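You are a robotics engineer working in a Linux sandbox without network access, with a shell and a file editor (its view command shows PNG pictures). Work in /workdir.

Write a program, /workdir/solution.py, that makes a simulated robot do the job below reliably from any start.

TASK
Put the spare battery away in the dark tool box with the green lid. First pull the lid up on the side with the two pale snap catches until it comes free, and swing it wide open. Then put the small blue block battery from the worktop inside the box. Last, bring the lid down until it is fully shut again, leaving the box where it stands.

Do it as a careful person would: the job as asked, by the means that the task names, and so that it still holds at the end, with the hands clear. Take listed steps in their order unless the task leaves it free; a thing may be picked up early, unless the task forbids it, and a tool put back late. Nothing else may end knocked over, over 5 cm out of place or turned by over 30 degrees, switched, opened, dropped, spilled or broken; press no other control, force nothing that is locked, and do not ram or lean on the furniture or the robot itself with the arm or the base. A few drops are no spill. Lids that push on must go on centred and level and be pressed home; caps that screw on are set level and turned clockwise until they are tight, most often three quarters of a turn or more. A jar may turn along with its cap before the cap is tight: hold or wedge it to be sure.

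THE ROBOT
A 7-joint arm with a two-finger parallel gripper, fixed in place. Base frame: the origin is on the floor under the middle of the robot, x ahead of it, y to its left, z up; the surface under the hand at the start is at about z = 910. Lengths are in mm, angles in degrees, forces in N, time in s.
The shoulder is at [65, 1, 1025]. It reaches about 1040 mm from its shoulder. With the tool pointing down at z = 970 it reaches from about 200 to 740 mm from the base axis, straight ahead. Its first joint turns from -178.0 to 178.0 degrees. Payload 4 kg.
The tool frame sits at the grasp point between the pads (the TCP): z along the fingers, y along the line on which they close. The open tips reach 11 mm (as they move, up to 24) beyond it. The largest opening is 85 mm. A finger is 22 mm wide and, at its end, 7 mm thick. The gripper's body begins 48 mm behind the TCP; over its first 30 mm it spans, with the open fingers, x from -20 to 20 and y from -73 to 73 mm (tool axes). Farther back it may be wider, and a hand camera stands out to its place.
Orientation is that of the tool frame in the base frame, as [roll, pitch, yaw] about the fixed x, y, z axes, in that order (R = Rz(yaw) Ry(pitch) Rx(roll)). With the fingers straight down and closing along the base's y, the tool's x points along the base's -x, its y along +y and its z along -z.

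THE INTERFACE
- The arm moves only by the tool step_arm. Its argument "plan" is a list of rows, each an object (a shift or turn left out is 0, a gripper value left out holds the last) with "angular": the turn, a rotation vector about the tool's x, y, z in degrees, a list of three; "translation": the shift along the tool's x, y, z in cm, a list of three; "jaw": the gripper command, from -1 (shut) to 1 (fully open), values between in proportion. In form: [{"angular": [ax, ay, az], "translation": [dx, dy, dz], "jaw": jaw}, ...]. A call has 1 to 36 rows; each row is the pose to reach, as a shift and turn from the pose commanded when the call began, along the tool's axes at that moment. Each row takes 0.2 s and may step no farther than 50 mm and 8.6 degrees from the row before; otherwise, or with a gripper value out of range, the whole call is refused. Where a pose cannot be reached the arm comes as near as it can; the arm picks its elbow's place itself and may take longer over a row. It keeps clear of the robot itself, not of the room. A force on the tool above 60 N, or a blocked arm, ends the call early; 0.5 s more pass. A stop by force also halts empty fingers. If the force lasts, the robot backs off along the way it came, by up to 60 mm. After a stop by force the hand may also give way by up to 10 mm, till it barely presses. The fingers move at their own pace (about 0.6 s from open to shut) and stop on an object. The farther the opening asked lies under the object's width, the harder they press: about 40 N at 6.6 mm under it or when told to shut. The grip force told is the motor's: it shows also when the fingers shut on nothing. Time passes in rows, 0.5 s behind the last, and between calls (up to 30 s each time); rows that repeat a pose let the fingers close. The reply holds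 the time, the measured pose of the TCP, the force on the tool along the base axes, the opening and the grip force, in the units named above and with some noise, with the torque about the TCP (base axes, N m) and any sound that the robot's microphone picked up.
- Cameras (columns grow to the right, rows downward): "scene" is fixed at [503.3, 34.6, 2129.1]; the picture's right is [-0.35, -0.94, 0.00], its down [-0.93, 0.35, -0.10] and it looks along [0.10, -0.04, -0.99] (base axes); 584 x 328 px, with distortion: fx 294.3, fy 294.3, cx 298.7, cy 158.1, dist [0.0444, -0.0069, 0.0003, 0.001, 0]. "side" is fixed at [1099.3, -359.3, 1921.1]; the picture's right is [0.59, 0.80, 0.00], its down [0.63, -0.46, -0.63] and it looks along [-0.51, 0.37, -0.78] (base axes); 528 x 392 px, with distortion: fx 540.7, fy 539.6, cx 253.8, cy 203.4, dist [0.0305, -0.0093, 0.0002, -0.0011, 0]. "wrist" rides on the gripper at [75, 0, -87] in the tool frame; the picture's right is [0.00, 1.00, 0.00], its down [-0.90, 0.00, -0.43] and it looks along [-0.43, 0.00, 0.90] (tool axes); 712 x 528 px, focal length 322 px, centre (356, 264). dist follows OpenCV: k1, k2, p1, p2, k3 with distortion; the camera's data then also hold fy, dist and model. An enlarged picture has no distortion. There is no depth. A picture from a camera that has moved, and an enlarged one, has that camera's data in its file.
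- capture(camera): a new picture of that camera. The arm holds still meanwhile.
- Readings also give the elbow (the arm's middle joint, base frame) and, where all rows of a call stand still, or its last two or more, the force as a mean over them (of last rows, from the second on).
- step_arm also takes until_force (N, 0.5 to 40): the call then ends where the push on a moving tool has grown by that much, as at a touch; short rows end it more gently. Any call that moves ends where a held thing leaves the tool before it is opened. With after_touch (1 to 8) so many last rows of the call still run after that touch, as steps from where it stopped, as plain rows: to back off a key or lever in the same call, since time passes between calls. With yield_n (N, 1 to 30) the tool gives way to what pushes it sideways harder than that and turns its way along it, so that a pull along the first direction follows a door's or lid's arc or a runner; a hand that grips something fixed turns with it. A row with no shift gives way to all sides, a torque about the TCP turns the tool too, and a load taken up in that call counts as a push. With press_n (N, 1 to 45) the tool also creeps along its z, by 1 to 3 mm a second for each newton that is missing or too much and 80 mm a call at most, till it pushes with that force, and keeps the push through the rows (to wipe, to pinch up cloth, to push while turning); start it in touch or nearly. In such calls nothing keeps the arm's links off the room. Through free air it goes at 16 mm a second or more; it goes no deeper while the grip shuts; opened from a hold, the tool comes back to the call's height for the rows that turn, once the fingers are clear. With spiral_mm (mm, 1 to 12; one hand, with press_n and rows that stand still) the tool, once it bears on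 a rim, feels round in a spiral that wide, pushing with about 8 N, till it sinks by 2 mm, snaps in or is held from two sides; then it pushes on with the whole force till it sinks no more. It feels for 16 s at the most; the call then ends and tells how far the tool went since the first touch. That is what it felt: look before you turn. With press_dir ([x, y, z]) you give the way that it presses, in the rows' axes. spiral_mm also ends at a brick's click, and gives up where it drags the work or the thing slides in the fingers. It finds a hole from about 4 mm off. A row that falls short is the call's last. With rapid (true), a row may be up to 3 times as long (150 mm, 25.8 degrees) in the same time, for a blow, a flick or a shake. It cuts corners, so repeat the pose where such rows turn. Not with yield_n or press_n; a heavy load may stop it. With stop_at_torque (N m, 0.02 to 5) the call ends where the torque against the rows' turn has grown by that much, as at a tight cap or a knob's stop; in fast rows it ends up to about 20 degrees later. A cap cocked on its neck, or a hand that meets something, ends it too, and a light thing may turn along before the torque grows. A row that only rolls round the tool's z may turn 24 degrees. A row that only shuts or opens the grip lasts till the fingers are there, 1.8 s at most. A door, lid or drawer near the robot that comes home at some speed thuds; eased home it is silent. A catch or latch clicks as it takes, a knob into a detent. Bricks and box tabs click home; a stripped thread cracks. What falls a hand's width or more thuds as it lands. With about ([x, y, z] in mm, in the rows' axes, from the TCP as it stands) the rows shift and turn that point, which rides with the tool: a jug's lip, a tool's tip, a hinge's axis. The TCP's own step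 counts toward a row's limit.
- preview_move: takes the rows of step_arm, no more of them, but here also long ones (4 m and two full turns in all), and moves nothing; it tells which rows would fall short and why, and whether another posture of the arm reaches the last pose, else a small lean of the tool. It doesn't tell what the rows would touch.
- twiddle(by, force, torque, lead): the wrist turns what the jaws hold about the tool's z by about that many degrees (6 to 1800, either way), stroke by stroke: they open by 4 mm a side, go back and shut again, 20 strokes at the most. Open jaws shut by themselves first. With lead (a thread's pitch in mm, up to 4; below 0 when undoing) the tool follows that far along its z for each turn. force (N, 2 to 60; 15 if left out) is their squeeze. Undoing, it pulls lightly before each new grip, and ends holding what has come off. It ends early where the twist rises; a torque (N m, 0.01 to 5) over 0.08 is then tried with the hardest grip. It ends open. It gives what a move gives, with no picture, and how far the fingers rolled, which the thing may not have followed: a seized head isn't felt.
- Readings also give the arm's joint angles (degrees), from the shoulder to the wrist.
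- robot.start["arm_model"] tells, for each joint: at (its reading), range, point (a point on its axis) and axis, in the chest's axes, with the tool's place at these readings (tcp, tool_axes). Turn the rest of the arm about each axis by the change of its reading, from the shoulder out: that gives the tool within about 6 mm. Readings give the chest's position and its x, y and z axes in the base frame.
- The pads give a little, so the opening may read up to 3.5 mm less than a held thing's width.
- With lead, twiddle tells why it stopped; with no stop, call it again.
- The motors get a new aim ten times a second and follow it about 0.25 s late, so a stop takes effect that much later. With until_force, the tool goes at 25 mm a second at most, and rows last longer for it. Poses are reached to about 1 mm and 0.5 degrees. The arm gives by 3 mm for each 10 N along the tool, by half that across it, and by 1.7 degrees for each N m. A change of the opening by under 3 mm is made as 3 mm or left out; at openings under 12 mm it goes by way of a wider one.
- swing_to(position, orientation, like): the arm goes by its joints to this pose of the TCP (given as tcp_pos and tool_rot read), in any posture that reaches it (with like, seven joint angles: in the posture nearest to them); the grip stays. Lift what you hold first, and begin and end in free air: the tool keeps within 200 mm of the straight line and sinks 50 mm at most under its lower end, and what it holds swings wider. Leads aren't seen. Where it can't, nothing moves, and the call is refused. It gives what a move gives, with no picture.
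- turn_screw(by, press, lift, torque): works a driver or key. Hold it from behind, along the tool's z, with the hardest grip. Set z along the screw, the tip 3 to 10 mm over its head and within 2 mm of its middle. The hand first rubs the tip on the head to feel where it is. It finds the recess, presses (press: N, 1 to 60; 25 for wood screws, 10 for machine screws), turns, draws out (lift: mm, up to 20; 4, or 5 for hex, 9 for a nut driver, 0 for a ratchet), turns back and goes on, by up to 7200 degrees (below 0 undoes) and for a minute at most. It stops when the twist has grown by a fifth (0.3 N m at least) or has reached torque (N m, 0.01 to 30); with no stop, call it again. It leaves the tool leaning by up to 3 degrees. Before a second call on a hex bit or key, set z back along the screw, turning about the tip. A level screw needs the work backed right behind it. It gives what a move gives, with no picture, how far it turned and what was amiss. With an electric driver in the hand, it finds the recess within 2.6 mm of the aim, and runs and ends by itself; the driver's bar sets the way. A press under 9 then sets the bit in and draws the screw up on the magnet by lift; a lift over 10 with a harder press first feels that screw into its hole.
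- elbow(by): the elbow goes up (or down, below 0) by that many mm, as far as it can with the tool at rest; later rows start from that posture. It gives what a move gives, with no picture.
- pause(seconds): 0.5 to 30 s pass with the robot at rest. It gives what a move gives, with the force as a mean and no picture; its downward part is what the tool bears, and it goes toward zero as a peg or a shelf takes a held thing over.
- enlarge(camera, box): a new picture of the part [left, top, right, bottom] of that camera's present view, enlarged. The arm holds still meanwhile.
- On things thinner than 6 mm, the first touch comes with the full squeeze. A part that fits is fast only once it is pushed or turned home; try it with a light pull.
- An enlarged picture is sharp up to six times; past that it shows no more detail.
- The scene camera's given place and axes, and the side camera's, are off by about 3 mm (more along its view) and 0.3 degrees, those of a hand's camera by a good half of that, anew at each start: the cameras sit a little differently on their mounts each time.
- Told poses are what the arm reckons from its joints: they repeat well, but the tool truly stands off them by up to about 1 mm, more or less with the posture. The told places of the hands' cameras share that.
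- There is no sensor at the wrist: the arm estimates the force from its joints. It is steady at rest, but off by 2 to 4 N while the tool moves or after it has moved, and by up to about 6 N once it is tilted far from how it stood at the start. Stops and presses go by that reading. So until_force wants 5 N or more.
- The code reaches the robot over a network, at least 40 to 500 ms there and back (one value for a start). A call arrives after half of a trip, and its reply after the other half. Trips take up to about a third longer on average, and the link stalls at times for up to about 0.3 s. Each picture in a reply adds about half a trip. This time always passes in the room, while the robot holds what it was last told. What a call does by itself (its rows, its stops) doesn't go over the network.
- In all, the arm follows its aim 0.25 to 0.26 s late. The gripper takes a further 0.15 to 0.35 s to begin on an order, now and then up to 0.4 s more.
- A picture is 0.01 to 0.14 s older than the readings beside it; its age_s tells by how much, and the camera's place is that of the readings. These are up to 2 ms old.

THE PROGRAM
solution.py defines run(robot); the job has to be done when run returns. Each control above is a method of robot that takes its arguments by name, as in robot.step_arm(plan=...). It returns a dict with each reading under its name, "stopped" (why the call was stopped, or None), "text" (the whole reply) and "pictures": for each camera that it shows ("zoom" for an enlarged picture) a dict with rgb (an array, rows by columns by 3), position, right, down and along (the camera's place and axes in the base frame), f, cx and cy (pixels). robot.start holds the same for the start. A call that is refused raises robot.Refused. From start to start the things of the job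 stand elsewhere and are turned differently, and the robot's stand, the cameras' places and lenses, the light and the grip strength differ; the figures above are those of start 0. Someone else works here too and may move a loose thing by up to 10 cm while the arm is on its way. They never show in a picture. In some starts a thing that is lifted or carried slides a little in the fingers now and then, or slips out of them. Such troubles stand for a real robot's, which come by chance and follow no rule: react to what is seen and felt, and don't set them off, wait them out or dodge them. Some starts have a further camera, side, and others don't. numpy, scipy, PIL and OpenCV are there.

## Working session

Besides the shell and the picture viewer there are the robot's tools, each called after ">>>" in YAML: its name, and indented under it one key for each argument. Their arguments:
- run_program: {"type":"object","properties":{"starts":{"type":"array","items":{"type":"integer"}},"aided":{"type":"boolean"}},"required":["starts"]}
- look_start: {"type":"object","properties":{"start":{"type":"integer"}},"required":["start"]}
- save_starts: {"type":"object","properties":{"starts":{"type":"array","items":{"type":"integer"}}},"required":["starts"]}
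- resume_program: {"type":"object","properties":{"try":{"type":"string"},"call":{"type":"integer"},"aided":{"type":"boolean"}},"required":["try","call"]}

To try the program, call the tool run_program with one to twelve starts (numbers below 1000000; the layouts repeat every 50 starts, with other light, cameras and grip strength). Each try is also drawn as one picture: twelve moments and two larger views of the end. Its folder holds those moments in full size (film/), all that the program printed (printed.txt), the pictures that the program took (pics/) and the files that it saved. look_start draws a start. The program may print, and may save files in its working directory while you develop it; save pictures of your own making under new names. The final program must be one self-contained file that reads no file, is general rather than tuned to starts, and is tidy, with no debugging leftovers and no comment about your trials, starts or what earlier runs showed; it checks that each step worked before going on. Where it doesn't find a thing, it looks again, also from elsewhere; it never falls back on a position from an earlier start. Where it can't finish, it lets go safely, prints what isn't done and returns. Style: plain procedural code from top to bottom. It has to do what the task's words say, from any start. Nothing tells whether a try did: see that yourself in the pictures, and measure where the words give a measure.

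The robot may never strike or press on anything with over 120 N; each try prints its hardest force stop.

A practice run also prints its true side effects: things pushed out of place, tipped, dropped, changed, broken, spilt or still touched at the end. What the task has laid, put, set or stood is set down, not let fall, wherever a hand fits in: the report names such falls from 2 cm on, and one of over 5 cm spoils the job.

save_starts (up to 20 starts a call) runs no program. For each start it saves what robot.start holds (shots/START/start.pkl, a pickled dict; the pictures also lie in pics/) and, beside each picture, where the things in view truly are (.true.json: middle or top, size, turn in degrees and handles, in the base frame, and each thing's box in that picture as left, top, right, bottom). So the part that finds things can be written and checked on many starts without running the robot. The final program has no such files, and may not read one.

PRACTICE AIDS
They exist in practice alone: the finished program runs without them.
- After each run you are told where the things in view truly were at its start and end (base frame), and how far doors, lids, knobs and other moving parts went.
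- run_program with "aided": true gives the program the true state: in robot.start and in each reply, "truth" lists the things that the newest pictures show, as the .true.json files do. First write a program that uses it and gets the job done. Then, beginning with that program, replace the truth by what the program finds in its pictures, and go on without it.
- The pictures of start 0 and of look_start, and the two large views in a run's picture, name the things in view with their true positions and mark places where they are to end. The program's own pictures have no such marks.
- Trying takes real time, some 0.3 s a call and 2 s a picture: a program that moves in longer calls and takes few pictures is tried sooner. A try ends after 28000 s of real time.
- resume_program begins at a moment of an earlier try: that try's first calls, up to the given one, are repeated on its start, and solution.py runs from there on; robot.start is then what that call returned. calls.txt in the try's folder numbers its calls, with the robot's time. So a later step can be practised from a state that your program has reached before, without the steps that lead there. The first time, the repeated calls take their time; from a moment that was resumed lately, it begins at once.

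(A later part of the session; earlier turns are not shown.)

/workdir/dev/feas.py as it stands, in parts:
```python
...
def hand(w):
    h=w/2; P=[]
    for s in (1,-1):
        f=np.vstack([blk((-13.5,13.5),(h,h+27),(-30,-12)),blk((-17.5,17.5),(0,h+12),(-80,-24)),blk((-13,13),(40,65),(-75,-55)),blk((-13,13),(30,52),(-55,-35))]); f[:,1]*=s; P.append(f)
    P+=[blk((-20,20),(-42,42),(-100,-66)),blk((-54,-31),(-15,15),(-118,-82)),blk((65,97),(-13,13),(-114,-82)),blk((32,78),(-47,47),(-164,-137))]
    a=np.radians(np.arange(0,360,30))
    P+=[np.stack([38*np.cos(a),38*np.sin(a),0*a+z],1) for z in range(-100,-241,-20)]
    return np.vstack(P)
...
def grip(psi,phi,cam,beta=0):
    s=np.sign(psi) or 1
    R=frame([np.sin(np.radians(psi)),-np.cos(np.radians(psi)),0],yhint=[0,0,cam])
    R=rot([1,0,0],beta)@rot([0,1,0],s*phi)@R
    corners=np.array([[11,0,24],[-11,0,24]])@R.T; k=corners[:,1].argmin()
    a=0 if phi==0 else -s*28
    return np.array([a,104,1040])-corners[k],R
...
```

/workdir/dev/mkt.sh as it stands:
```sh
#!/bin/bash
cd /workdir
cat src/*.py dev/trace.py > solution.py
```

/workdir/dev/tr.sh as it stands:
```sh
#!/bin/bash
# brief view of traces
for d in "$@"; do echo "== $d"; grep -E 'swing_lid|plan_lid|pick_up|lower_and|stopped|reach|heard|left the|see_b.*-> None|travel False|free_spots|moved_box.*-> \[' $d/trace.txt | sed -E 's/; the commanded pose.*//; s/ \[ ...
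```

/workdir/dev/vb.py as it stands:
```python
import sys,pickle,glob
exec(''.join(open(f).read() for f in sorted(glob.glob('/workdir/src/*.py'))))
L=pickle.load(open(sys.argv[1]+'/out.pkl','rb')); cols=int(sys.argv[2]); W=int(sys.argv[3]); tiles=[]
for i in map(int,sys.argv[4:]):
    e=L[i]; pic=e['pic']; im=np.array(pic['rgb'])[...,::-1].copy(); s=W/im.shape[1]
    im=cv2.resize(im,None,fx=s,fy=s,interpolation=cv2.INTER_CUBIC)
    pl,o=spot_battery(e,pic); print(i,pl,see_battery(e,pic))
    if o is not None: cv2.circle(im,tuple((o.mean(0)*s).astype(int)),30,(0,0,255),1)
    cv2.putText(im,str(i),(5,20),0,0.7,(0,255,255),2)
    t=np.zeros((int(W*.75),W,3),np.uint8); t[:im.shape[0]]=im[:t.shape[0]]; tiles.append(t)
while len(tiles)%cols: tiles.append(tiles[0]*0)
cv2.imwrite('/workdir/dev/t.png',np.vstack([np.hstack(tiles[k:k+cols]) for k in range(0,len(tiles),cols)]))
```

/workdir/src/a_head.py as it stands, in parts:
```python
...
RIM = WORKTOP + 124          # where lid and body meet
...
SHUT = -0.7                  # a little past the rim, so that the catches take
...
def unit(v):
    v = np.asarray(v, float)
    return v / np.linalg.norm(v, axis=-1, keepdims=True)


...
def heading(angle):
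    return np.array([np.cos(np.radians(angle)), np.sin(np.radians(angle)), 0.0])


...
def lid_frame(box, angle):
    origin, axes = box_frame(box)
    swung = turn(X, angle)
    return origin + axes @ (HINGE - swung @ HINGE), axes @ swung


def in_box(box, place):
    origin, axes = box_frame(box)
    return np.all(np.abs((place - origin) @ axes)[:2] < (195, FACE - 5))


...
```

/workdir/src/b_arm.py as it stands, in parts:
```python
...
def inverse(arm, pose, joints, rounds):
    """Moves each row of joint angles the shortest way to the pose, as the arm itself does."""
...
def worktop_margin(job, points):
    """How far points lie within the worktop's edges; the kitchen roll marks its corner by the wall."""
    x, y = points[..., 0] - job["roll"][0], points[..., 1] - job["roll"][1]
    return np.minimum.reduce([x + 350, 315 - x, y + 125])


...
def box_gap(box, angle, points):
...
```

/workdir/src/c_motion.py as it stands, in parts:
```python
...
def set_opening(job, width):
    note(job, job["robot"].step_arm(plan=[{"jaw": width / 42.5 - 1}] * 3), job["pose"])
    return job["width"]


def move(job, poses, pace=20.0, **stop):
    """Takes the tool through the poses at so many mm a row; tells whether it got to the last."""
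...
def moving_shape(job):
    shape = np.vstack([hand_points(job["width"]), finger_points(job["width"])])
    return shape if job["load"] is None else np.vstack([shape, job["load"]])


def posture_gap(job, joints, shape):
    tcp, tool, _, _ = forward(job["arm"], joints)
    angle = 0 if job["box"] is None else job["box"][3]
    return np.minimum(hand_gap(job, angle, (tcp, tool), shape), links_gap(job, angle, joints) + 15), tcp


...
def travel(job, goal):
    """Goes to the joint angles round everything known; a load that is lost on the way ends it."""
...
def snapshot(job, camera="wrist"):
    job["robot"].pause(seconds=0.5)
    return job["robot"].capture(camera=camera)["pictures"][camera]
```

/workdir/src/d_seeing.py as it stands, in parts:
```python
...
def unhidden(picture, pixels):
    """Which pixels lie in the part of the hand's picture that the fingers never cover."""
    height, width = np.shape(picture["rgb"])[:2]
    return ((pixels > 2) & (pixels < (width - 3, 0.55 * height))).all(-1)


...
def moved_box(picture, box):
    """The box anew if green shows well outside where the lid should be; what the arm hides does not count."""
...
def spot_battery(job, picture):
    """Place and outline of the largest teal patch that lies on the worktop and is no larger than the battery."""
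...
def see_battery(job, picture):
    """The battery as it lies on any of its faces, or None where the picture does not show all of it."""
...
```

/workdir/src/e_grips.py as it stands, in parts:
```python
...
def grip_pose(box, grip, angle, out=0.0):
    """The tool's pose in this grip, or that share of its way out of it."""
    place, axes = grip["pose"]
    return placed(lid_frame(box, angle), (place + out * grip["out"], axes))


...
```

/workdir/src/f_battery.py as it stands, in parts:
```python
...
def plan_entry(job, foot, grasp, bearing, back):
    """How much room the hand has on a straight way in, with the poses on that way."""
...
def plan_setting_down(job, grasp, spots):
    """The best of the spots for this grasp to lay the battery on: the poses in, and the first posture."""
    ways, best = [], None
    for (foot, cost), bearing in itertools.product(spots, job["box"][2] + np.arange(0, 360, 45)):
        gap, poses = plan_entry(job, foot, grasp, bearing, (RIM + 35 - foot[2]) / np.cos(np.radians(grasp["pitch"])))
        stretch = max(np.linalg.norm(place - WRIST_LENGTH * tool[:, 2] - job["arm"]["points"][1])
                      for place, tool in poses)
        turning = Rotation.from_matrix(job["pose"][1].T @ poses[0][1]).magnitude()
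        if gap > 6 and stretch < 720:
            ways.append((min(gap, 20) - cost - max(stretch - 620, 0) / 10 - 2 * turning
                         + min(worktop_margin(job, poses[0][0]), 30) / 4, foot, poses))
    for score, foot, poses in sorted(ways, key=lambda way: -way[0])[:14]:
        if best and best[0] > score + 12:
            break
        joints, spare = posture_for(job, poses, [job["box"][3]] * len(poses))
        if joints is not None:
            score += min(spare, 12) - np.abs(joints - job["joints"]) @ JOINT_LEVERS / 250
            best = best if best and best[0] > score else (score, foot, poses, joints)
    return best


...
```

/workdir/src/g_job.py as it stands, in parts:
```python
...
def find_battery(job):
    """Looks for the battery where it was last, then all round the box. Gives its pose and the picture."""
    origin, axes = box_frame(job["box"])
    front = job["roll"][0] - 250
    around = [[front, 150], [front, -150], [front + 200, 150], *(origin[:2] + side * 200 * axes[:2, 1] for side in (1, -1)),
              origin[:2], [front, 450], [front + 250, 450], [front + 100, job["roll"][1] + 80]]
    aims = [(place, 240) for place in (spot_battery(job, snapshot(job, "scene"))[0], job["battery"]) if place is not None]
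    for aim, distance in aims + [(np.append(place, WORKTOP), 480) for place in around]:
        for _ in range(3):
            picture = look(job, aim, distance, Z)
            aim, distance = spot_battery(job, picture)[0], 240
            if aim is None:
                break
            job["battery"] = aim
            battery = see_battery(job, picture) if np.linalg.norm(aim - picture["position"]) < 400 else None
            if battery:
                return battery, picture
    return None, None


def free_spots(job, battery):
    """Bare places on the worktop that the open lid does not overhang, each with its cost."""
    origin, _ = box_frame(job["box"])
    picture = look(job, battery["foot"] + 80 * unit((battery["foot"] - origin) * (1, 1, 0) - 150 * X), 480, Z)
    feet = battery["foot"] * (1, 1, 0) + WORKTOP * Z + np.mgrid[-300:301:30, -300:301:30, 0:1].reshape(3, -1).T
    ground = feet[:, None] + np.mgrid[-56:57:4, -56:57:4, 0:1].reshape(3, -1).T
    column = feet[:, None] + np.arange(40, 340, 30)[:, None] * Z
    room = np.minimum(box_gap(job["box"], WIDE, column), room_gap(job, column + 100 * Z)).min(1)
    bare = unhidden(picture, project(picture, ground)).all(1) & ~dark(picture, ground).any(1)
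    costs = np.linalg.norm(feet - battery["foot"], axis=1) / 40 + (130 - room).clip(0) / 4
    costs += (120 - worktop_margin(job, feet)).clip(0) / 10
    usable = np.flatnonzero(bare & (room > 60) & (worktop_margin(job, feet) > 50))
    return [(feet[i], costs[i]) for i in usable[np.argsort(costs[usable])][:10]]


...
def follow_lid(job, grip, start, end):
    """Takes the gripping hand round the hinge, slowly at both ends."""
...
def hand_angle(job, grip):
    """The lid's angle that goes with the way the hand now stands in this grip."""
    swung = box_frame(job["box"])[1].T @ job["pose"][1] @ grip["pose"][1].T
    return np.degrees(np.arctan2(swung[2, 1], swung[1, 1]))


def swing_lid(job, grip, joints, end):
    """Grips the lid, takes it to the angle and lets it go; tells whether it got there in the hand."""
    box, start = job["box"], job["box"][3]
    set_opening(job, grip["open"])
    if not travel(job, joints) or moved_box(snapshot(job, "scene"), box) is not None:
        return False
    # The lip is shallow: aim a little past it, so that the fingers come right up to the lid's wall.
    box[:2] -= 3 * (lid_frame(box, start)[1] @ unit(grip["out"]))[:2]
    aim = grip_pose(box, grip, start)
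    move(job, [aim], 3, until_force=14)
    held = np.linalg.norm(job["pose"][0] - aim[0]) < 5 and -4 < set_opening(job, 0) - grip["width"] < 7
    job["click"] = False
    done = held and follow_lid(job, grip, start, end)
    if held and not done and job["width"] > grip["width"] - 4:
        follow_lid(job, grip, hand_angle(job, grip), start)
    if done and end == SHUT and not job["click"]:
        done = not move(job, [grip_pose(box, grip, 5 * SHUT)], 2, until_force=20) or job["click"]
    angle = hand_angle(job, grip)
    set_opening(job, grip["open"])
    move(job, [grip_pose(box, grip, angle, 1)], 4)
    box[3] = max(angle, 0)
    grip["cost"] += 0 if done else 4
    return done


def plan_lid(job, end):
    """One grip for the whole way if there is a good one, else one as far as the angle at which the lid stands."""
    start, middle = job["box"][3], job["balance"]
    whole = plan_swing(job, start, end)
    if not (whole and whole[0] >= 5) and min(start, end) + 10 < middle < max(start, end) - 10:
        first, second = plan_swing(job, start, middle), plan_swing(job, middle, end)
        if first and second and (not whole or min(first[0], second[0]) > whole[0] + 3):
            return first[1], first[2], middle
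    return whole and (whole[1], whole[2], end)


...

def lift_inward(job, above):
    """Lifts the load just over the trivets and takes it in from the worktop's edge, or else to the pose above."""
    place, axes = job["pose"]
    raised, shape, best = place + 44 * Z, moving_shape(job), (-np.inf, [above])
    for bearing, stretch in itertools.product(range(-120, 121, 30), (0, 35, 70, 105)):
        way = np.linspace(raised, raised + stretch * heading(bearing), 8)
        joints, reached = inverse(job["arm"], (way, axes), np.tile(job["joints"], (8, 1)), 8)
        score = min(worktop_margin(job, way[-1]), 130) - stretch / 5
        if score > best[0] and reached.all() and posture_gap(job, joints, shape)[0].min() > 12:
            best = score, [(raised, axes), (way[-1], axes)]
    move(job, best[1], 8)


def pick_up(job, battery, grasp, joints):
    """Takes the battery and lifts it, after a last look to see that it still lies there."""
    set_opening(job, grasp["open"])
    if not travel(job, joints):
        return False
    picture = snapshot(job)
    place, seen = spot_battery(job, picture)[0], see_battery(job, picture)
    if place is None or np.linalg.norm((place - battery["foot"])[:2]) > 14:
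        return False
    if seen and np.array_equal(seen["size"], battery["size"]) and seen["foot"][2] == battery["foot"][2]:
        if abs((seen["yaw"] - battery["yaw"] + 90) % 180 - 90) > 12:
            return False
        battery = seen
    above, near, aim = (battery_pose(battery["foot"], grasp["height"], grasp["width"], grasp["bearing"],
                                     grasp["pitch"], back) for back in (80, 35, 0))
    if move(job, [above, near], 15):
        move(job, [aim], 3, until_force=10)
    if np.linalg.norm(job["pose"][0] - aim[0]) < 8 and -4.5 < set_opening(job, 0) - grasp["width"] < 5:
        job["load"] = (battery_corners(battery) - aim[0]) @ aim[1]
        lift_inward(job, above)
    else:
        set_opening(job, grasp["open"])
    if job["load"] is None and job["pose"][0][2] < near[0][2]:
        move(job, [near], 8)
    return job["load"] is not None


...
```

```bash
cd /workdir; grep -B9 -A1 "252.3" runs/023_start17/trace.txt | cut -c1-200; N=$(grep -B9 "252.3" runs/023_start17/trace.txt | grep 'wrist' | awk '{print $2}' | tail -2); python3 dev/vb.py runs/023_start17 2 712 $N
```

```text
    . t 222.8 [473.9, 329.5, 1056.4] w 0.0 F [-0.1, -1.3, 0.2]  
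 travel True 1 calls [ 474.   329.2 1055.7] [ 30.  38. -15.  52.   6.  97. 154.]
 picture 21 wrist
 see_battery ( <pic>) -> {foot=[521.9 313.  910. ] yaw=18.0 size=[26.  17.  45.5]} [0.1s] 
find_battery  -> ({foot=[521.9 313.  910. ] yaw=18.0 size=[26.  17.  45.5]} <pic>) [0.3s] box [ 744.5 -117.4   29.7  105. ] TRUE lid 104.3 box [744.0, -119.0, 971.0] -150.0 bat [[532.0, 313.0, 918.0],
plan_picking ( {foot=[521.9 313.  910. ] yaw=18.0 size=[26.  17.  45.5]} <pic> <14>) -> (49.0 {height=45.5 width=26.0 open=44.0 pitch=30 bearing=288.0} [  59.7   51.9   26.3   41.8    7.2  101.5 -111.
 travel True 4 calls [ 508.4  354.4 1008.2] [  60.   52.   26.   42.    7.  101. -112.]
 picture 22 wrist
 see_battery ( <pic>) -> {foot=[530.1 313.2 910. ] yaw=14.5 size=[45.5 26.  17. ]} [0.1s] 
    . t 252.3 [519.0, 323.2, 951.5] w 44.5 F [-1.3, -0.5, 2.2] stopped in row 11: the force on the tool changed by as much as was asked; the commanded pose now lies on the row's line, as far along as 
pick_up  -> False [0.2s] box [ 744.5 -117.4   29.7  105. ] TRUE lid 104.3 box [744.0, -119.0, 971.0] -150.0 bat [[532.0, 312.0, 918.0], 15.0, 0]
21 [529.54719311 311.53243401 920.        ] {'foot': array([521.86751072, 312.95334741, 910.        ]), 'yaw': np.float64(18.007433917696293), 'size': array([26. , 17. , 45.5])}
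22 [530.51058559 312.82822899 920.        ] {'foot': array([530.13158502, 313.20729341, 910.        ]), 'yaw': np.float64(14.51342761575616), 'size': array([45.5, 26. , 17. ])}
```

View /workdir/dev/t.png

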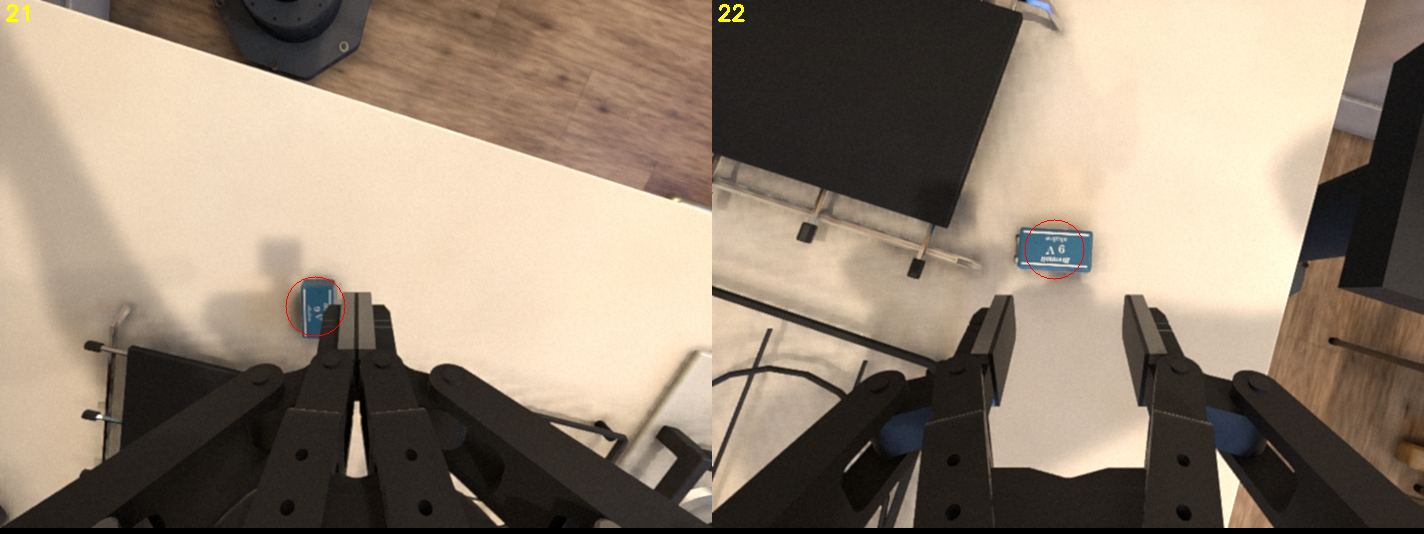

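```bash
cd /workdir; python3 - <<'EOF'
s=open('src/g_job.py').read()
old=s[s.index("            aim, distance = spot_battery(job, picture)[0], 240"):s.index("def free_spots")]
new='''            (aim, outline), distance = spot_battery(job, picture), 240
            if aim is None:
                break
            job["battery"] = aim
            well_seen = np.linalg.norm(aim - picture["position"]) < 400 and unhidden(picture, outline).all()
            battery = well_seen and see_battery(job, picture)
            if battery:
                return battery, picture
    return None, None


'''
s=s.replace(old,new)
old=s[s.index("def lift_inward"):s.index("    above, near, aim = (battery_pose")]
new='''def lift_inward(job, above):
    """Lifts the load just over the trivets and takes it in from the worktop's edge, or else to the pose above."""
    (place, axes), shape, best = job["pose"], moving_shape(job), (-np.inf, [above])
    slanting = max(90 - worktop_margin(job, place), 0)
    for bearing, stretch in itertools.product(range(-120, 121, 30), (0, 35, 70, 105)):
        way = place + 44 * Z + np.linspace(0, stretch, 8)[:, None] * heading(bearing)
        knee = way[0] + min(stretch, slanting) * heading(bearing)
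        score = min(worktop_margin(job, way[-1]), 130) - stretch / 5
        if score <= best[0]:
            continue
        joints, reached = inverse(job["arm"], (way, axes), np.tile(job["joints"], (8, 1)), 8)
        rising = np.linspace(place, knee, 6)[1:, None] + shape @ axes.T
        if (reached.all() and posture_gap(job, joints, shape)[0].min() > 12
                and box_gap(job["box"], job["box"][3], rising).min() > 6):
            best = score, [(knee, axes), (way[-1], axes)]
    move(job, best[1], 8)


def pick_up(job, battery, grasp, joints):
    """Takes the battery and lifts it, after a last look to see that it still lies as it did."""
    set_opening(job, grasp["open"])
    if not travel(job, joints):
        return False
    picture = snapshot(job)
    place, seen = spot_battery(job, picture)[0], see_battery(job, picture) or battery
    if (place is None or np.linalg.norm((place - battery["foot"])[:2]) > 20
            or seen["size"][2] != battery["size"][2] or seen["foot"][2] != battery["foot"][2]
            or abs((seen["yaw"] - battery["yaw"] + 90) % 180 - 90) > 12):
        return False
    battery = seen
'''
s=s.replace(old,new)
open('src/g_job.py','w').write(s)
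s=open('src/f_battery.py').read()
s=s.replace('''        gap, poses = plan_entry(job, foot, grasp, bearing, (RIM + 35 - foot[2]) / np.cos(np.radians(grasp["pitch"])))
''','''        rise = RIM + 25 - foot[2] if in_box(job["box"], foot) else 50
        gap, poses = plan_entry(job, foot, grasp, bearing, rise / np.cos(np.radians(grasp["pitch"])))
''')
open('src/f_battery.py','w').write(s)
EOF
dev/mkt.sh
```

```text
(no output)
```

>>> run_program:
  starts: [3,5,6,8,13,14,15,16]
  aided: true

```text
start 3: the program ran to its end; ended at 605 s after 373 calls; force stops 0; side effects: none; picture: runs/024_start3/film.png
truly, at the start (base frame, mm): tool box lid middle [586.0, -69.0, 1077.0], turned to -0.0 degrees (shut 0.0, open 105.0); new battery middle [547.0, 258.0, 918.0], turned 148.0 degrees; tool box middle [585.0, -70.0, 971.0], turned 135.0 degrees
truly, at the end (base frame, mm): tool box lid middle [587.0, -69.0, 1077.0], turned to -0.0 degrees (shut 0.0, open 105.0); new battery middle [542.0, 3.0, 922.0], turned 90.0 degrees; tool box middle [586.0, -69.0, 971.0], turned 135.0 degrees
truly, parts that move: tool box lid turns from 0 (shut) to 105 (open) degrees: -0 at the start, -0 to 105 on the way, -0 at the end; cutlery drawer slides from 0 (shut) to 430 (open) mm: 0 at the start, 0 to 0 on the way, 0 at the end; microwave door turns from 0 (shut) to 95 (open) degrees: 0 at the start, 0 to 0 on the way, 0 at the end; microwave stop button slides from 0 (shut) to 2 (open) mm: -0 at the start, -0 to -0 on the way, -0 at the end; microwave time dial turns from 0 (shut) to 300 (open) degrees: 0 at the start, 0 to 0 on the way, 0 at the end; microwave start button slides from 0 (shut) to 2 (open) mm: -0 at the start, -0 to -0 on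 the way, -0 at the end; plate drawer slides from 0 (shut) to 430 (open) mm: 0 at the start, 0 to 0 on the way, 0 at the end; utensil drawer slides from 0 (shut) to 430 (open) mm: 0 at the start, 0 to 0 on the way, 0 at the end
Not done: the battery is in the box, but the lid is not shut.

start 5: the program ran to its end; ended at 296 s after 181 calls; force stops 0; side effects: none; picture: runs/024_start5/film.png
truly, at the start (base frame, mm): tool box lid middle [751.0, -144.0, 1077.0], turned to -0.0 degrees (shut 0.0, open 105.0); new battery middle [456.0, 178.0, 918.0], turned 175.0 degrees; tool box middle [751.0, -143.0, 971.0], turned -27.0 degrees
truly, at the end (base frame, mm): tool box lid middle [750.0, -145.0, 1077.0], turned to -0.0 degrees (shut 0.0, open 105.0); new battery middle [676.0, -108.0, 922.0], turned 153.0 degrees; tool box middle [751.0, -144.0, 971.0], turned -27.0 degrees
truly, parts that move: tool box lid turns from 0 (shut) to 105 (open) degrees: -0 at the start, -0 to 105 on the way, -0 at the end; microwave time dial turns from 0 (shut) to 300 (open) degrees: 0 at the start, 0 to 0 on the way, 0 at the end; microwave stop button slides from 0 (shut) to 2 (open) mm: -0 at the start, -0 to -0 on the way, -0 at the end; microwave start button slides from 0 (shut) to 2 (open) mm: -0 at the start, -0 to -0 on the way, -0 at the end; microwave door turns from 0 (shut) to 95 (open) degrees: 0 at the start, 0 to 0 on the way, 0 at the end; pepper mill head turns from 0 (shut) to 360 (open) degrees: -0 at the start, -0 to -0 on the way, -0 at the end
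Done: the battery is in the tool box and the lid is shut.

start 6: the program ran to its end; ended at 279 s after 163 calls; force stops 0; side effects: none; picture: runs/024_start6/film.png
truly, at the start (base frame, mm): tool box lid middle [796.0, -157.0, 1077.0], turned to -0.0 degrees (shut 0.0, open 105.0); new battery middle [528.0, -120.0, 918.0], turned 27.0 degrees; tool box middle [796.0, -158.0, 971.0], turned 152.0 degrees; roasting trivet middle [745.0, 150.0, 922.0], turned -90.0 degrees; utensil drawer middle [615.0, -346.0, 800.0], slid to 0.0 (shut 0.0, open 430.0)
truly, at the end (base frame, mm): tool box lid middle [796.0, -158.0, 1077.0], turned to -0.0 degrees (shut 0.0, open 105.0); new battery middle [800.0, -160.0, 922.0], turned -28.0 degrees; tool box middle [795.0, -159.0, 971.0], turned 152.0 degrees
truly, parts that move: tool box lid turns from 0 (shut) to 105 (open) degrees: -0 at the start, -0 to 105 on the way, -0 at the end; utensil drawer slides from 0 (shut) to 430 (open) mm: 0 at the start, 0 to 0 on the way, 0 at the end; front side wall socket switch turns from 0 (shut) to 16 (open) degrees: 16 at the start, 16 to 16 on the way, 16 at the end; back side wall socket switch turns from 0 (shut) to 16 (open) degrees: 16 at the start, 16 to 16 on the way, 16 at the end; cutlery drawer slides from 0 (shut) to 430 (open) mm: 0 at the start, 0 to 0 on the way, 0 at the end; microwave door turns from 0 (shut) to 95 (open) degrees: 0 at the start, 0 to 0 on the way, 0 at the end; microwave stop button slides from 0 (shut) to 2 (open) mm: -0 at the start, -0 to -0 on the way, -0 at the end; microwave time dial turns from 0 (shut) to 300 (open) degrees: 0 at the start, 0 to 0 on the way, 0 at the end
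Done: the battery is in the tool box and the lid is shut.

start 8: the program ran to its end; ended at 252 s after 143 calls; force stops 0; side effects: none; picture: runs/024_start8/film.png
truly, at the start (base frame, mm): tool box lid middle [659.0, -226.0, 1077.0], turned to -0.0 degrees (shut 0.0, open 105.0); new battery middle [631.0, 35.0, 918.0], turned -57.0 degrees; tool box middle [659.0, -225.0, 971.0], turned -12.0 degrees; roasting trivet middle [795.0, 200.0, 922.0], turned -90.0 degrees; cutlery drawer middle [665.0, 279.0, 800.0], slid to 0.0 (shut 0.0, open 430.0)
truly, at the end (base frame, mm): tool box lid middle [659.0, -225.0, 1077.0], turned to -0.0 degrees (shut 0.0, open 105.0); new battery middle [668.0, -224.0, 922.0], turned -12.0 degrees; tool box middle [659.0, -224.0, 971.0], turned -12.0 degrees
truly, parts that move: tool box lid turns from 0 (shut) to 105 (open) degrees: -0 at the start, -0 to 105 on the way, -0 at the end; cutlery drawer slides from 0 (shut) to 430 (open) mm: 0 at the start, 0 to 0 on the way, 0 at the end; front side wall socket switch turns from 0 (shut) to 16 (open) degrees: 16 at the start, 16 to 16 on the way, 16 at the end; back side wall socket switch turns from 0 (shut) to 16 (open) degrees: 16 at the start, 16 to 16 on the way, 16 at the end
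Done: the battery is in the tool box and the lid is shut.

start 13: the program ran to its end; ended at 231 s after 138 calls; force stops 0; side effects: none; picture: runs/024_start13/film.png
truly, at the start (base frame, mm): tool box lid middle [707.0, -199.0, 1077.0], turned to -0.0 degrees (shut 0.0, open 105.0); new battery middle [571.0, -29.0, 918.0], turned -51.0 degrees; tool box middle [707.0, -200.0, 971.0], turned -176.0 degrees; roasting trivet middle [745.0, 150.0, 922.0], turned -90.0 degrees; utensil drawer middle [615.0, -346.0, 800.0], slid to 0.0 (shut 0.0, open 430.0)
truly, at the end (base frame, mm): tool box lid middle [708.0, -197.0, 1077.0], turned to -0.0 degrees (shut 0.0, open 105.0); new battery middle [717.0, -193.0, 922.0], turned 3.0 degrees; tool box middle [708.0, -198.0, 971.0], turned -177.0 degrees
truly, parts that move: tool box lid turns from 0 (shut) to 105 (open) degrees: -0 at the start, -0 to 105 on the way, -0 at the end; utensil drawer slides from 0 (shut) to 430 (open) mm: 0 at the start, 0 to 0 on the way, 0 at the end; cutlery drawer slides from 0 (shut) to 430 (open) mm: 0 at the start, 0 to 0 on the way, 0 at the end; microwave door turns from 0 (shut) to 95 (open) degrees: 0 at the start, 0 to 0 on the way, 0 at the end; front side wall socket switch turns from 0 (shut) to 16 (open) degrees: 16 at the start, 16 to 16 on the way, 16 at the end; back side wall socket switch turns from 0 (shut) to 16 (open) degrees: 16 at the start, 16 to 16 on the way, 16 at the end; microwave time dial turns from 0 (shut) to 300 (open) degrees: 0 at the start, 0 to 0 on the way, 0 at the end; microwave start button slides from 0 (shut) to 2 (open) mm: -0 at the start, -0 to -0 on the way, -0 at the end
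Done: the battery is in the tool box and the lid is shut.

start 14: the program ran to its end; ended at 215 s after 132 calls; force stops 0; side effects: none; picture: runs/024_start14/film.png
truly, at the start (base frame, mm): tool box lid middle [548.0, -118.0, 1077.0], turned to -0.0 degrees (shut 0.0, open 105.0); new battery middle [402.0, 248.0, 918.0], turned -158.0 degrees; tool box middle [548.0, -117.0, 971.0], turned 8.0 degrees; roasting trivet middle [695.0, 200.0, 922.0], turned -90.0 degrees
truly, at the end (base frame, mm): tool box lid middle [548.0, -117.0, 1077.0], turned to -0.0 degrees (shut 0.0, open 105.0); new battery middle [547.0, -116.0, 922.0], turned -172.0 degrees; tool box middle [548.0, -116.0, 971.0], turned 8.0 degrees
truly, parts that move: tool box lid turns from 0 (shut) to 105 (open) degrees: -0 at the start, -0 to 105 on the way, -0 at the end; cutlery drawer slides from 0 (shut) to 430 (open) mm: 0 at the start, 0 to 0 on the way, 0 at the end; utensil drawer slides from 0 (shut) to 430 (open) mm: 0 at the start, 0 to 0 on the way, 0 at the end; plate drawer slides from 0 (shut) to 430 (open) mm: 0 at the start, 0 to 0 on the way, 0 at the end; microwave door turns from 0 (shut) to 95 (open) degrees: 0 at the start, 0 to 0 on the way, 0 at the end; microwave time dial turns from 0 (shut) to 300 (open) degrees: 0 at the start, 0 to 0 on the way, 0 at the end; microwave stop button slides from 0 (shut) to 2 (open) mm: -0 at the start, -0 to -0 on the way, -0 at the end; tea towel drawer slides from 0 (shut) to 430 (open) mm: 0 at the start, 0 to 0 on the way, 0 at the end
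Done: the battery is in the tool box and the lid is shut.

start 15: the program ran to its end; ended at 235 s after 137 calls; force stops 0; side effects: none; picture: runs/024_start15/film.png
truly, at the start (base frame, mm): tool box lid middle [862.0, -152.0, 1077.0], turned to -0.0 degrees (shut 0.0, open 105.0); new battery middle [579.0, 165.0, 918.0], turned 138.0 degrees; tool box middle [862.0, -151.0, 971.0], turned -1.0 degrees
truly, at the end (base frame, mm): tool box lid middle [869.0, -149.0, 1077.0], turned to -0.0 degrees (shut 0.0, open 105.0); new battery middle [831.0, -143.0, 922.0], turned 178.0 degrees; tool box middle [869.0, -148.0, 971.0], turned -2.0 degrees
truly, parts that move: tool box lid turns from 0 (shut) to 105 (open) degrees: -0 at the start, -0 to 105 on the way, -0 at the end; microwave door turns from 0 (shut) to 95 (open) degrees: 0 at the start, 0 to 0 on the way, 0 at the end; microwave time dial turns from 0 (shut) to 300 (open) degrees: 0 at the start, 0 to 0 on the way, 0 at the end; microwave stop button slides from 0 (shut) to 2 (open) mm: -0 at the start, -0 to -0 on the way, -0 at the end; microwave start button slides from 0 (shut) to 2 (open) mm: -0 at the start, -0 to -0 on the way, -0 at the end; front side wall socket switch turns from 0 (shut) to 16 (open) degrees: 16 at the start, 16 to 16 on the way, 16 at the end; back side wall socket switch turns from 0 (shut) to 16 (open) degrees: 16 at the start, 16 to 16 on the way, 16 at the end; pepper mill head turns from 0 (shut) to 360 (open) degrees: -0 at the start, -0 to -0 on the way, -0 at the end
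Done: the battery is in the tool box and the lid is shut.

start 16: the program ran to its end; ended at 519 s after 324 calls; force stops 0; side effects: none; picture: runs/024_start16/film.png
truly, at the start (base frame, mm): tool box lid middle [757.0, -94.0, 1077.0], turned to -0.0 degrees (shut 0.0, open 105.0); new battery middle [453.0, 286.0, 918.0], turned -130.0 degrees; tool box middle [757.0, -95.0, 971.0], turned 156.0 degrees; utensil drawer middle [565.0, -246.0, 800.0], slid to 0.0 (shut 0.0, open 430.0)
truly, at the end (base frame, mm): tool box lid middle [758.0, -93.0, 1077.0], turned to -0.0 degrees (shut 0.0, open 105.0); new battery middle [688.0, -49.0, 922.0], turned -159.0 degrees; tool box middle [758.0, -94.0, 971.0], turned 156.0 degrees
truly, parts that move: tool box lid turns from 0 (shut) to 105 (open) degrees: -0 at the start, -0 to 105 on the way, -0 at the end; utensil drawer slides from 0 (shut) to 430 (open) mm: 0 at the start, 0 to 0 on the way, 0 at the end; microwave door turns from 0 (shut) to 95 (open) degrees: 0 at the start, 0 to 0 on the way, 0 at the end; pepper mill head turns from 0 (shut) to 360 (open) degrees: -0 at the start, -0 to -0 on the way, -0 at the end; microwave stop button slides from 0 (shut) to 2 (open) mm: -0 at the start, -0 to -0 on the way, -0 at the end; microwave time dial turns from 0 (shut) to 300 (open) degrees: 0 at the start, 0 to 0 on the way, 0 at the end; microwave start button slides from 0 (shut) to 2 (open) mm: -0 at the start, -0 to -0 on the way, -0 at the end; front side wall socket switch turns from 0 (shut) to 16 (open) degrees: 16 at the start, 16 to 16 on the way, 16 at the end
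Not done: the battery is in the box, but the lid is not shut.
```

```bash
cd /workdir; for s in 3 16; do sed -n '/heard: click/,$p' runs/024_start$s/trace.txt | grep -E 'picture.*wrist|see_box|swing_lid|check_box|touch|stopped' | cut -c1-140 | head -14; done; dev/tr.sh runs/024_start{5,6,8,13,14,15} | grep -v -E 'lower_and|click|touch'
```

```text
 swing_lid  -> False [2.3s] box [586.9 -67.4 314.6   0. ] TRUE lid -0.0 box [588.0, -68.0, 971.0] 135.0 bat [[544.0, 5.0, 922.0], 90.0, 0]
  picture 20 wrist
  see_box (<pic> [586.9 -67.4 314.6   0. ]) -> [588.7 -67.2 314.7   0. ] [0.1s] 
 check_box  -> True [0.2s] box [588.7 -67.2 314.7   0. ] TRUE lid -0.0 box [588.0, -68.0, 971.0] 135.0 bat [[544.0, 5.0, 922.0], 90.0, 0]
 swing_lid  -> False [0.1s] box [586.6 -69.3 314.7   0. ] TRUE lid -0.0 box [587.0, -68.0, 971.0] 135.0 bat [[544.0, 5.0, 922.0], 90.0, 0]
   see_box (<pic> [586.6 -69.3 314.7   0. ]) -> [592.8 -60.9 315.2   0. ] [0.1s] 
  picture 23 wrist
  see_box (<pic> [586.6 -69.3 314.7   0. ]) -> [587.1 -65.8 314.7   0. ] [0.1s] 
 check_box  -> True [8.1s] box [587.1 -65.8 314.7   0. ] TRUE lid -0.0 box [587.0, -68.0, 971.0] 135.0 bat [[544.0, 5.0, 922.0], 90.0, 0]
 swing_lid  -> False [2.1s] box [585.  -67.9 314.7   0. ] TRUE lid -0.0 box [587.0, -68.0, 971.0] 135.0 bat [[543.0, 4.0, 922.0], 90.0, 0]
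  picture 26 wrist
  see_box (<pic> [585.  -67.9 314.7   0. ]) -> [587.5 -65.9 314.7   0. ] [0.1s] 
 check_box  -> True [1.6s] box [587.5 -65.9 314.7   0. ] TRUE lid -0.0 box [587.0, -68.0, 971.0] 135.0 bat [[543.0, 4.0, 922.0], 90.0, 0]
 swing_lid  -> False [1.7s] box [585.4 -68.  314.7   0. ] TRUE lid -0.0 box [587.0, -68.0, 971.0] 135.0 bat [[543.0, 4.0, 922.0], 90.0, 0]
 swing_lid  -> False [0.9s] box [758.8 -93.4 336.3   0. ] TRUE lid -0.0 box [758.0, -93.0, 971.0] 156.0 bat [[688.0, -48.0, 922.0], -159.0, 
  picture 19 wrist
  see_box (<pic> [758.8 -93.4 336.3   0. ]) -> [758.  -90.  336.2   0. ] [0.1s] 
 check_box  -> True [0.2s] box [758.  -90.  336.2   0. ] TRUE lid -0.0 box [758.0, -93.0, 971.0] 156.0 bat [[688.0, -48.0, 922.0], -159.0, 0
 swing_lid  -> False [0.1s] box [756.8 -92.7 336.2   0. ] TRUE lid -0.0 box [758.0, -93.0, 971.0] 156.0 bat [[689.0, -48.0, 922.0], -159.0, 
  picture 22 wrist
  see_box (<pic> [756.8 -92.7 336.2   0. ]) -> [759.4 -89.7 336.2   0. ] [0.1s] 
 check_box  -> True [1.8s] box [759.4 -89.7 336.2   0. ] TRUE lid -0.0 box [758.0, -93.0, 971.0] 156.0 bat [[689.0, -48.0, 922.0], -159.0, 0
 swing_lid  -> False [1.3s] box [758.2 -92.4 336.2   0. ] TRUE lid -0.0 box [758.0, -93.0, 971.0] 156.0 bat [[689.0, -48.0, 922.0], -159.0, 
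  picture 25 wrist
  see_box (<pic> [758.2 -92.4 336.2   0. ]) -> [758.6 -90.2 336.2   0. ] [0.1s] 
 check_box  -> True [1.3s] box [758.6 -90.2 336.2   0. ] TRUE lid -0.0 box [758.0, -93.0, 971.0] 156.0 bat [[689.0, -48.0, 922.0], -159.0, 0
 swing_lid  -> False [1.4s] box [757.3 -93.  336.2   0. ] TRUE lid -0.0 box [758.0, -93.0, 971.0] 156.0 bat [[689.0, -48.0, 922.0], -159.0, 
  picture 28 wrist
== runs/024_start5
 plan (-55, 0, -1, -6) 103) 
 swing_lid -> True box [ 750.6 -142.9 152.7 103. ] TRUE lid 105 box [751, -143] -27
 see_box  -> None 
 . t 135.5 [467, 178.3, 964.2] w 0 F [-0.7, -0.6, -1.8] stopped in row 5: SLIP
pick_up -> False [[462, 177, 918], 173, 0]
 . t 157.6 [469.3, 170, 967.3] w 0 F [-1, -0.6, -1.2] stopped in row 5: SLIP
pick_up -> False [[465, 173, 918], 173, 0]
pick_up -> True [[526, 137, 963], 173, 0]
 . t 184.9 [534.4, 152.3, 984.8] w 0 F [-0.5, -0.2, 0.1] SLIP
travel False 1 calls [534.4 152.3 984.8] [ -5. 28. 2. 64. 5. 74. -22.]
pick_up -> True [[534, 147, 962], 153, 0]
 plan (-55, 0, -1, -6) -0.7) 
 swing_lid -> True box [ 748.5 -144.5 152.8 0. ] TRUE lid -0 box [751, -144] -27
== runs/024_start6
 plan (55, 0, 1, -6) 103) 
 swing_lid -> True box [ 794.1 -162.5 332. 103. ] TRUE lid 105 box [795, -160] 152
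pick_up -> False [[558, -64, 918], 27, 0]
pick_up -> True [[558, -65, 963], 27, 0]
 plan (55, 0, 1, -6) -0.7) 
 swing_lid -> True box [ 793.2 -156.9 332. 0. ] TRUE lid -0 box [795, -159] 152
== runs/024_start8
 plan (-55, 0, -1, -6) 103) 
 swing_lid -> True box [ 658.4 -221.1 168.5 103. ] TRUE lid 105 box [659, -224] -12
pick_up -> True [[611, 70, 987], -57, 0]
 plan (-55, 0, -1, -6) -0.7) 
 swing_lid -> True box [ 660.8 -223.3 168.2 0. ] TRUE lid -0 box [659, -224] -12
== runs/024_start13
 plan (60, 0, 1, -6) 103) 
 swing_lid -> True box [ 705.7 -206.3 3.7 103. ] TRUE lid 105 box [708, -203] -176
pick_up -> False [[540, -73, 918], -40, 0]
pick_up -> True [[511, -45, 988], -40, 0]
 plan (60, 0, 1, -6) -0.7) 
 swing_lid -> True box [ 710.1 -197.1 3.3 0. ] TRUE lid -0 box [708, -198] -177
== runs/024_start14
 plan (-50, 0, -1, -6) 103) 
 swing_lid -> True box [ 548.1 -114.1 188.1 103. ] TRUE lid 105 box [548, -116] 8
pick_up -> True [[472, 249, 963], -158, 0]
 plan (-50, 0, -1, -6) -0.7) 
 swing_lid -> True box [ 548.2 -116.2 188.2 0. ] TRUE lid -0 box [548, -116] 8
== runs/024_start15
 plan (-72, 35, 1, -35) 103) 
 swing_lid -> True box [ 865. -148.1 178.9 103. ] TRUE lid 105 box [864, -150] -1
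pick_up -> True [[581, 167, 962], 138, 0]
 plan (-72, 35, 1, -35) -0.7) 
 swing_lid -> True box [ 865.4 -147.1 178.7 0. ] TRUE lid -0 box [869, -148] -2
```

```bash
cd /workdir; for s in 3 16; do echo == $s; grep -E -B4 -A4 'heard: click' runs/024_start$s/trace.txt | cut -c1-230 | head -14;  grep -E -B8  'swing_lid  -> False' runs/024_start$s/trace.txt | sed -n 11,19p | cut -c1-200; done
```

```text
== 3
     . t 256.0 [671.2, 28.1, 1057.0] w 9.6 F [0.0, 5.0, -5.8]  
     . t 258.3 [671.6, 29.0, 1044.1] w 9.6 F [-1.6, 4.2, 3.4]  
     . t 260.1 [672.0, 29.1, 1042.5] w 9.9 F [1.1, 4.7, 18.1]  
  hand_angle ( (45, 0, 1, -6)) -> -3.5 [0.0s] 
     . t 264.6 [684.4, 41.5, 1024.8] w 22.8 F [1.9, 4.4, -4.0]  heard: click
 swing_lid  -> False [2.3s] box [586.9 -67.4 314.6   0. ] TRUE lid -0.0 box [588.0, -68.0, 971.0] 135.0 bat [[544.0, 5.0, 922.0], 90.0, 0]
  picture 19 scene
  moved_box (<pic> [586.9 -67.4 314.6   0. ]) -> None [0.0s] 
  travel True 4 calls [ 399.2  208.1 1335.4] [ -93.  -49.  -55.   45.  -23.  112. -119.]
  picture 21 scene
  moved_box (<pic> [588.7 -67.2 314.7   0. ]) -> None [0.0s] 
     . t 294.0 [670.4, 30.2, 1040.5] w 8.1 F [2.8, 7.8, -1.9]  
     . t 294.8 [670.4, 30.2, 1040.5] w 8.1 F [3.1, 7.9, -1.4]  
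     . t 295.6 [670.5, 30.2, 1040.3] w 8.1 F [3.5, 7.8, 0.1]  
     . t 296.4 [670.5, 30.2, 1040.3] w 8.1 F [3.2, 8.0, 1.4]  
     . t 298.2 [670.4, 30.5, 1039.0] w 8.4 F [4.7, 7.3, 15.3]  
  hand_angle ( (50, 0, 1, -6)) -> -3.5 [0.0s] 
 swing_lid  -> False [0.1s] box [586.6 -69.3 314.7   0. ] TRUE lid -0.0 box [587.0, -68.0, 971.0] 135.0 bat [[544.0, 5.0, 922.0], 90.0, 0]
== 16
     . t 193.5 [801.8, 26.7, 1057.3] w 9.4 F [-2.9, -6.5, -2.3]  
     . t 195.8 [802.0, 27.8, 1043.7] w 9.8 F [-4.7, -6.6, 6.3]  
     . t 197.7 [802.3, 28.1, 1042.3] w 9.8 F [-4.0, -6.7, 17.9]  
  hand_angle ( (45, 0, 1, -6)) -> -3.5 [0.0s] 
     . t 200.2 [802.6, 28.9, 1043.2] w 23.0 F [0.2, -1.8, 1.0]  heard: click
 swing_lid  -> False [0.9s] box [758.8 -93.4 336.3   0. ] TRUE lid -0.0 box [758.0, -93.0, 971.0] 156.0 bat [[688.0, -48.0, 922.0], -159.0, 0]
  picture 18 scene
  moved_box (<pic> [758.8 -93.4 336.3   0. ]) -> None [0.0s] 
  travel True 4 calls [ 498.1  168.5 1313.9] [ 83.  21.  50.  61.  38.  94. -66.]
  picture 20 scene
  moved_box (<pic> [758.  -90.  336.2   0. ]) -> None [0.0s] 
     . t 239.8 [800.6, 29.7, 1040.6] w 8.2 F [0.3, -2.4, 0.7]  
     . t 240.7 [800.6, 29.7, 1040.6] w 8.2 F [0.7, -1.1, 1.7]  
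     . t 241.6 [800.6, 29.6, 1040.4] w 8.2 F [0.4, -1.1, 2.3]  
     . t 242.5 [800.6, 29.6, 1040.3] w 8.2 F [0.3, -1.0, 3.4]  
     . t 244.4 [800.4, 29.7, 1039.1] w 8.6 F [-1.4, -1.3, 15.8]  
  hand_angle ( (45, 0, -1, -6)) -> -3.5 [0.0s] 
 swing_lid  -> False [0.1s] box [756.8 -92.7 336.2   0. ] TRUE lid -0.0 box [758.0, -93.0, 971.0] 156.0 bat [[689.0, -48.0, 922.0], -159.0, 0]
```

```bash
cd /workdir; python3 - <<'EOF'
s=open('src/g_job.py').read()
old=s[s.index("def swing_lid"):s.index("def plan_lid")]
new='''def press_home(job, grip):
    """Presses the gripped lid on to the box; tells whether it went all the way down."""
    level = grip_pose(job["box"], grip, 0)
    move(job, [grip_pose(job["box"], grip, 5 * SHUT)], 2, until_force=14)
    lowest = job["reply"]["tcp_pos"][2]
    move(job, [level], 3)
    return lowest < level[0][2] + 0.5


def swing_lid(job, grip, joints, end):
    """Grips the lid, takes it to the angle and lets it go; tells whether it got there in the hand."""
    box, start = job["box"], job["box"][3]
    set_opening(job, grip["open"])
    if not travel(job, joints) or moved_box(snapshot(job, "scene"), box) is not None:
        return False
    # The lip is shallow: aim a little past it, so that the fingers come right up to the lid's wall.
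    box[:2] -= 3 * (lid_frame(box, start)[1] @ unit(grip["out"]))[:2]
    aim = grip_pose(box, grip, start)
    move(job, [aim], 3, until_force=14)
    held = np.linalg.norm(job["pose"][0] - aim[0]) < 5 and -4 < set_opening(job, 0) - grip["width"] < 7
    job["click"] = False
    swung = held and follow_lid(job, grip, start, end)
    if held and not swung and job["width"] > grip["width"] - 4:
        follow_lid(job, grip, hand_angle(job, grip), start)
    seated = swung and (end != SHUT or job["click"] or press_home(job, grip))
    angle = hand_angle(job, grip)
    set_opening(job, grip["open"])
    move(job, [grip_pose(box, grip, angle, 1)], 4)
    box[3] = max(angle, 0)
    grip["cost"] += 0 if swung else 4
    return swung and (seated or job["click"])


'''
s=s.replace(old,new)
open('src/g_job.py','w').write(s)
EOF
dev/mkt.sh
```

```text
(no output)
```

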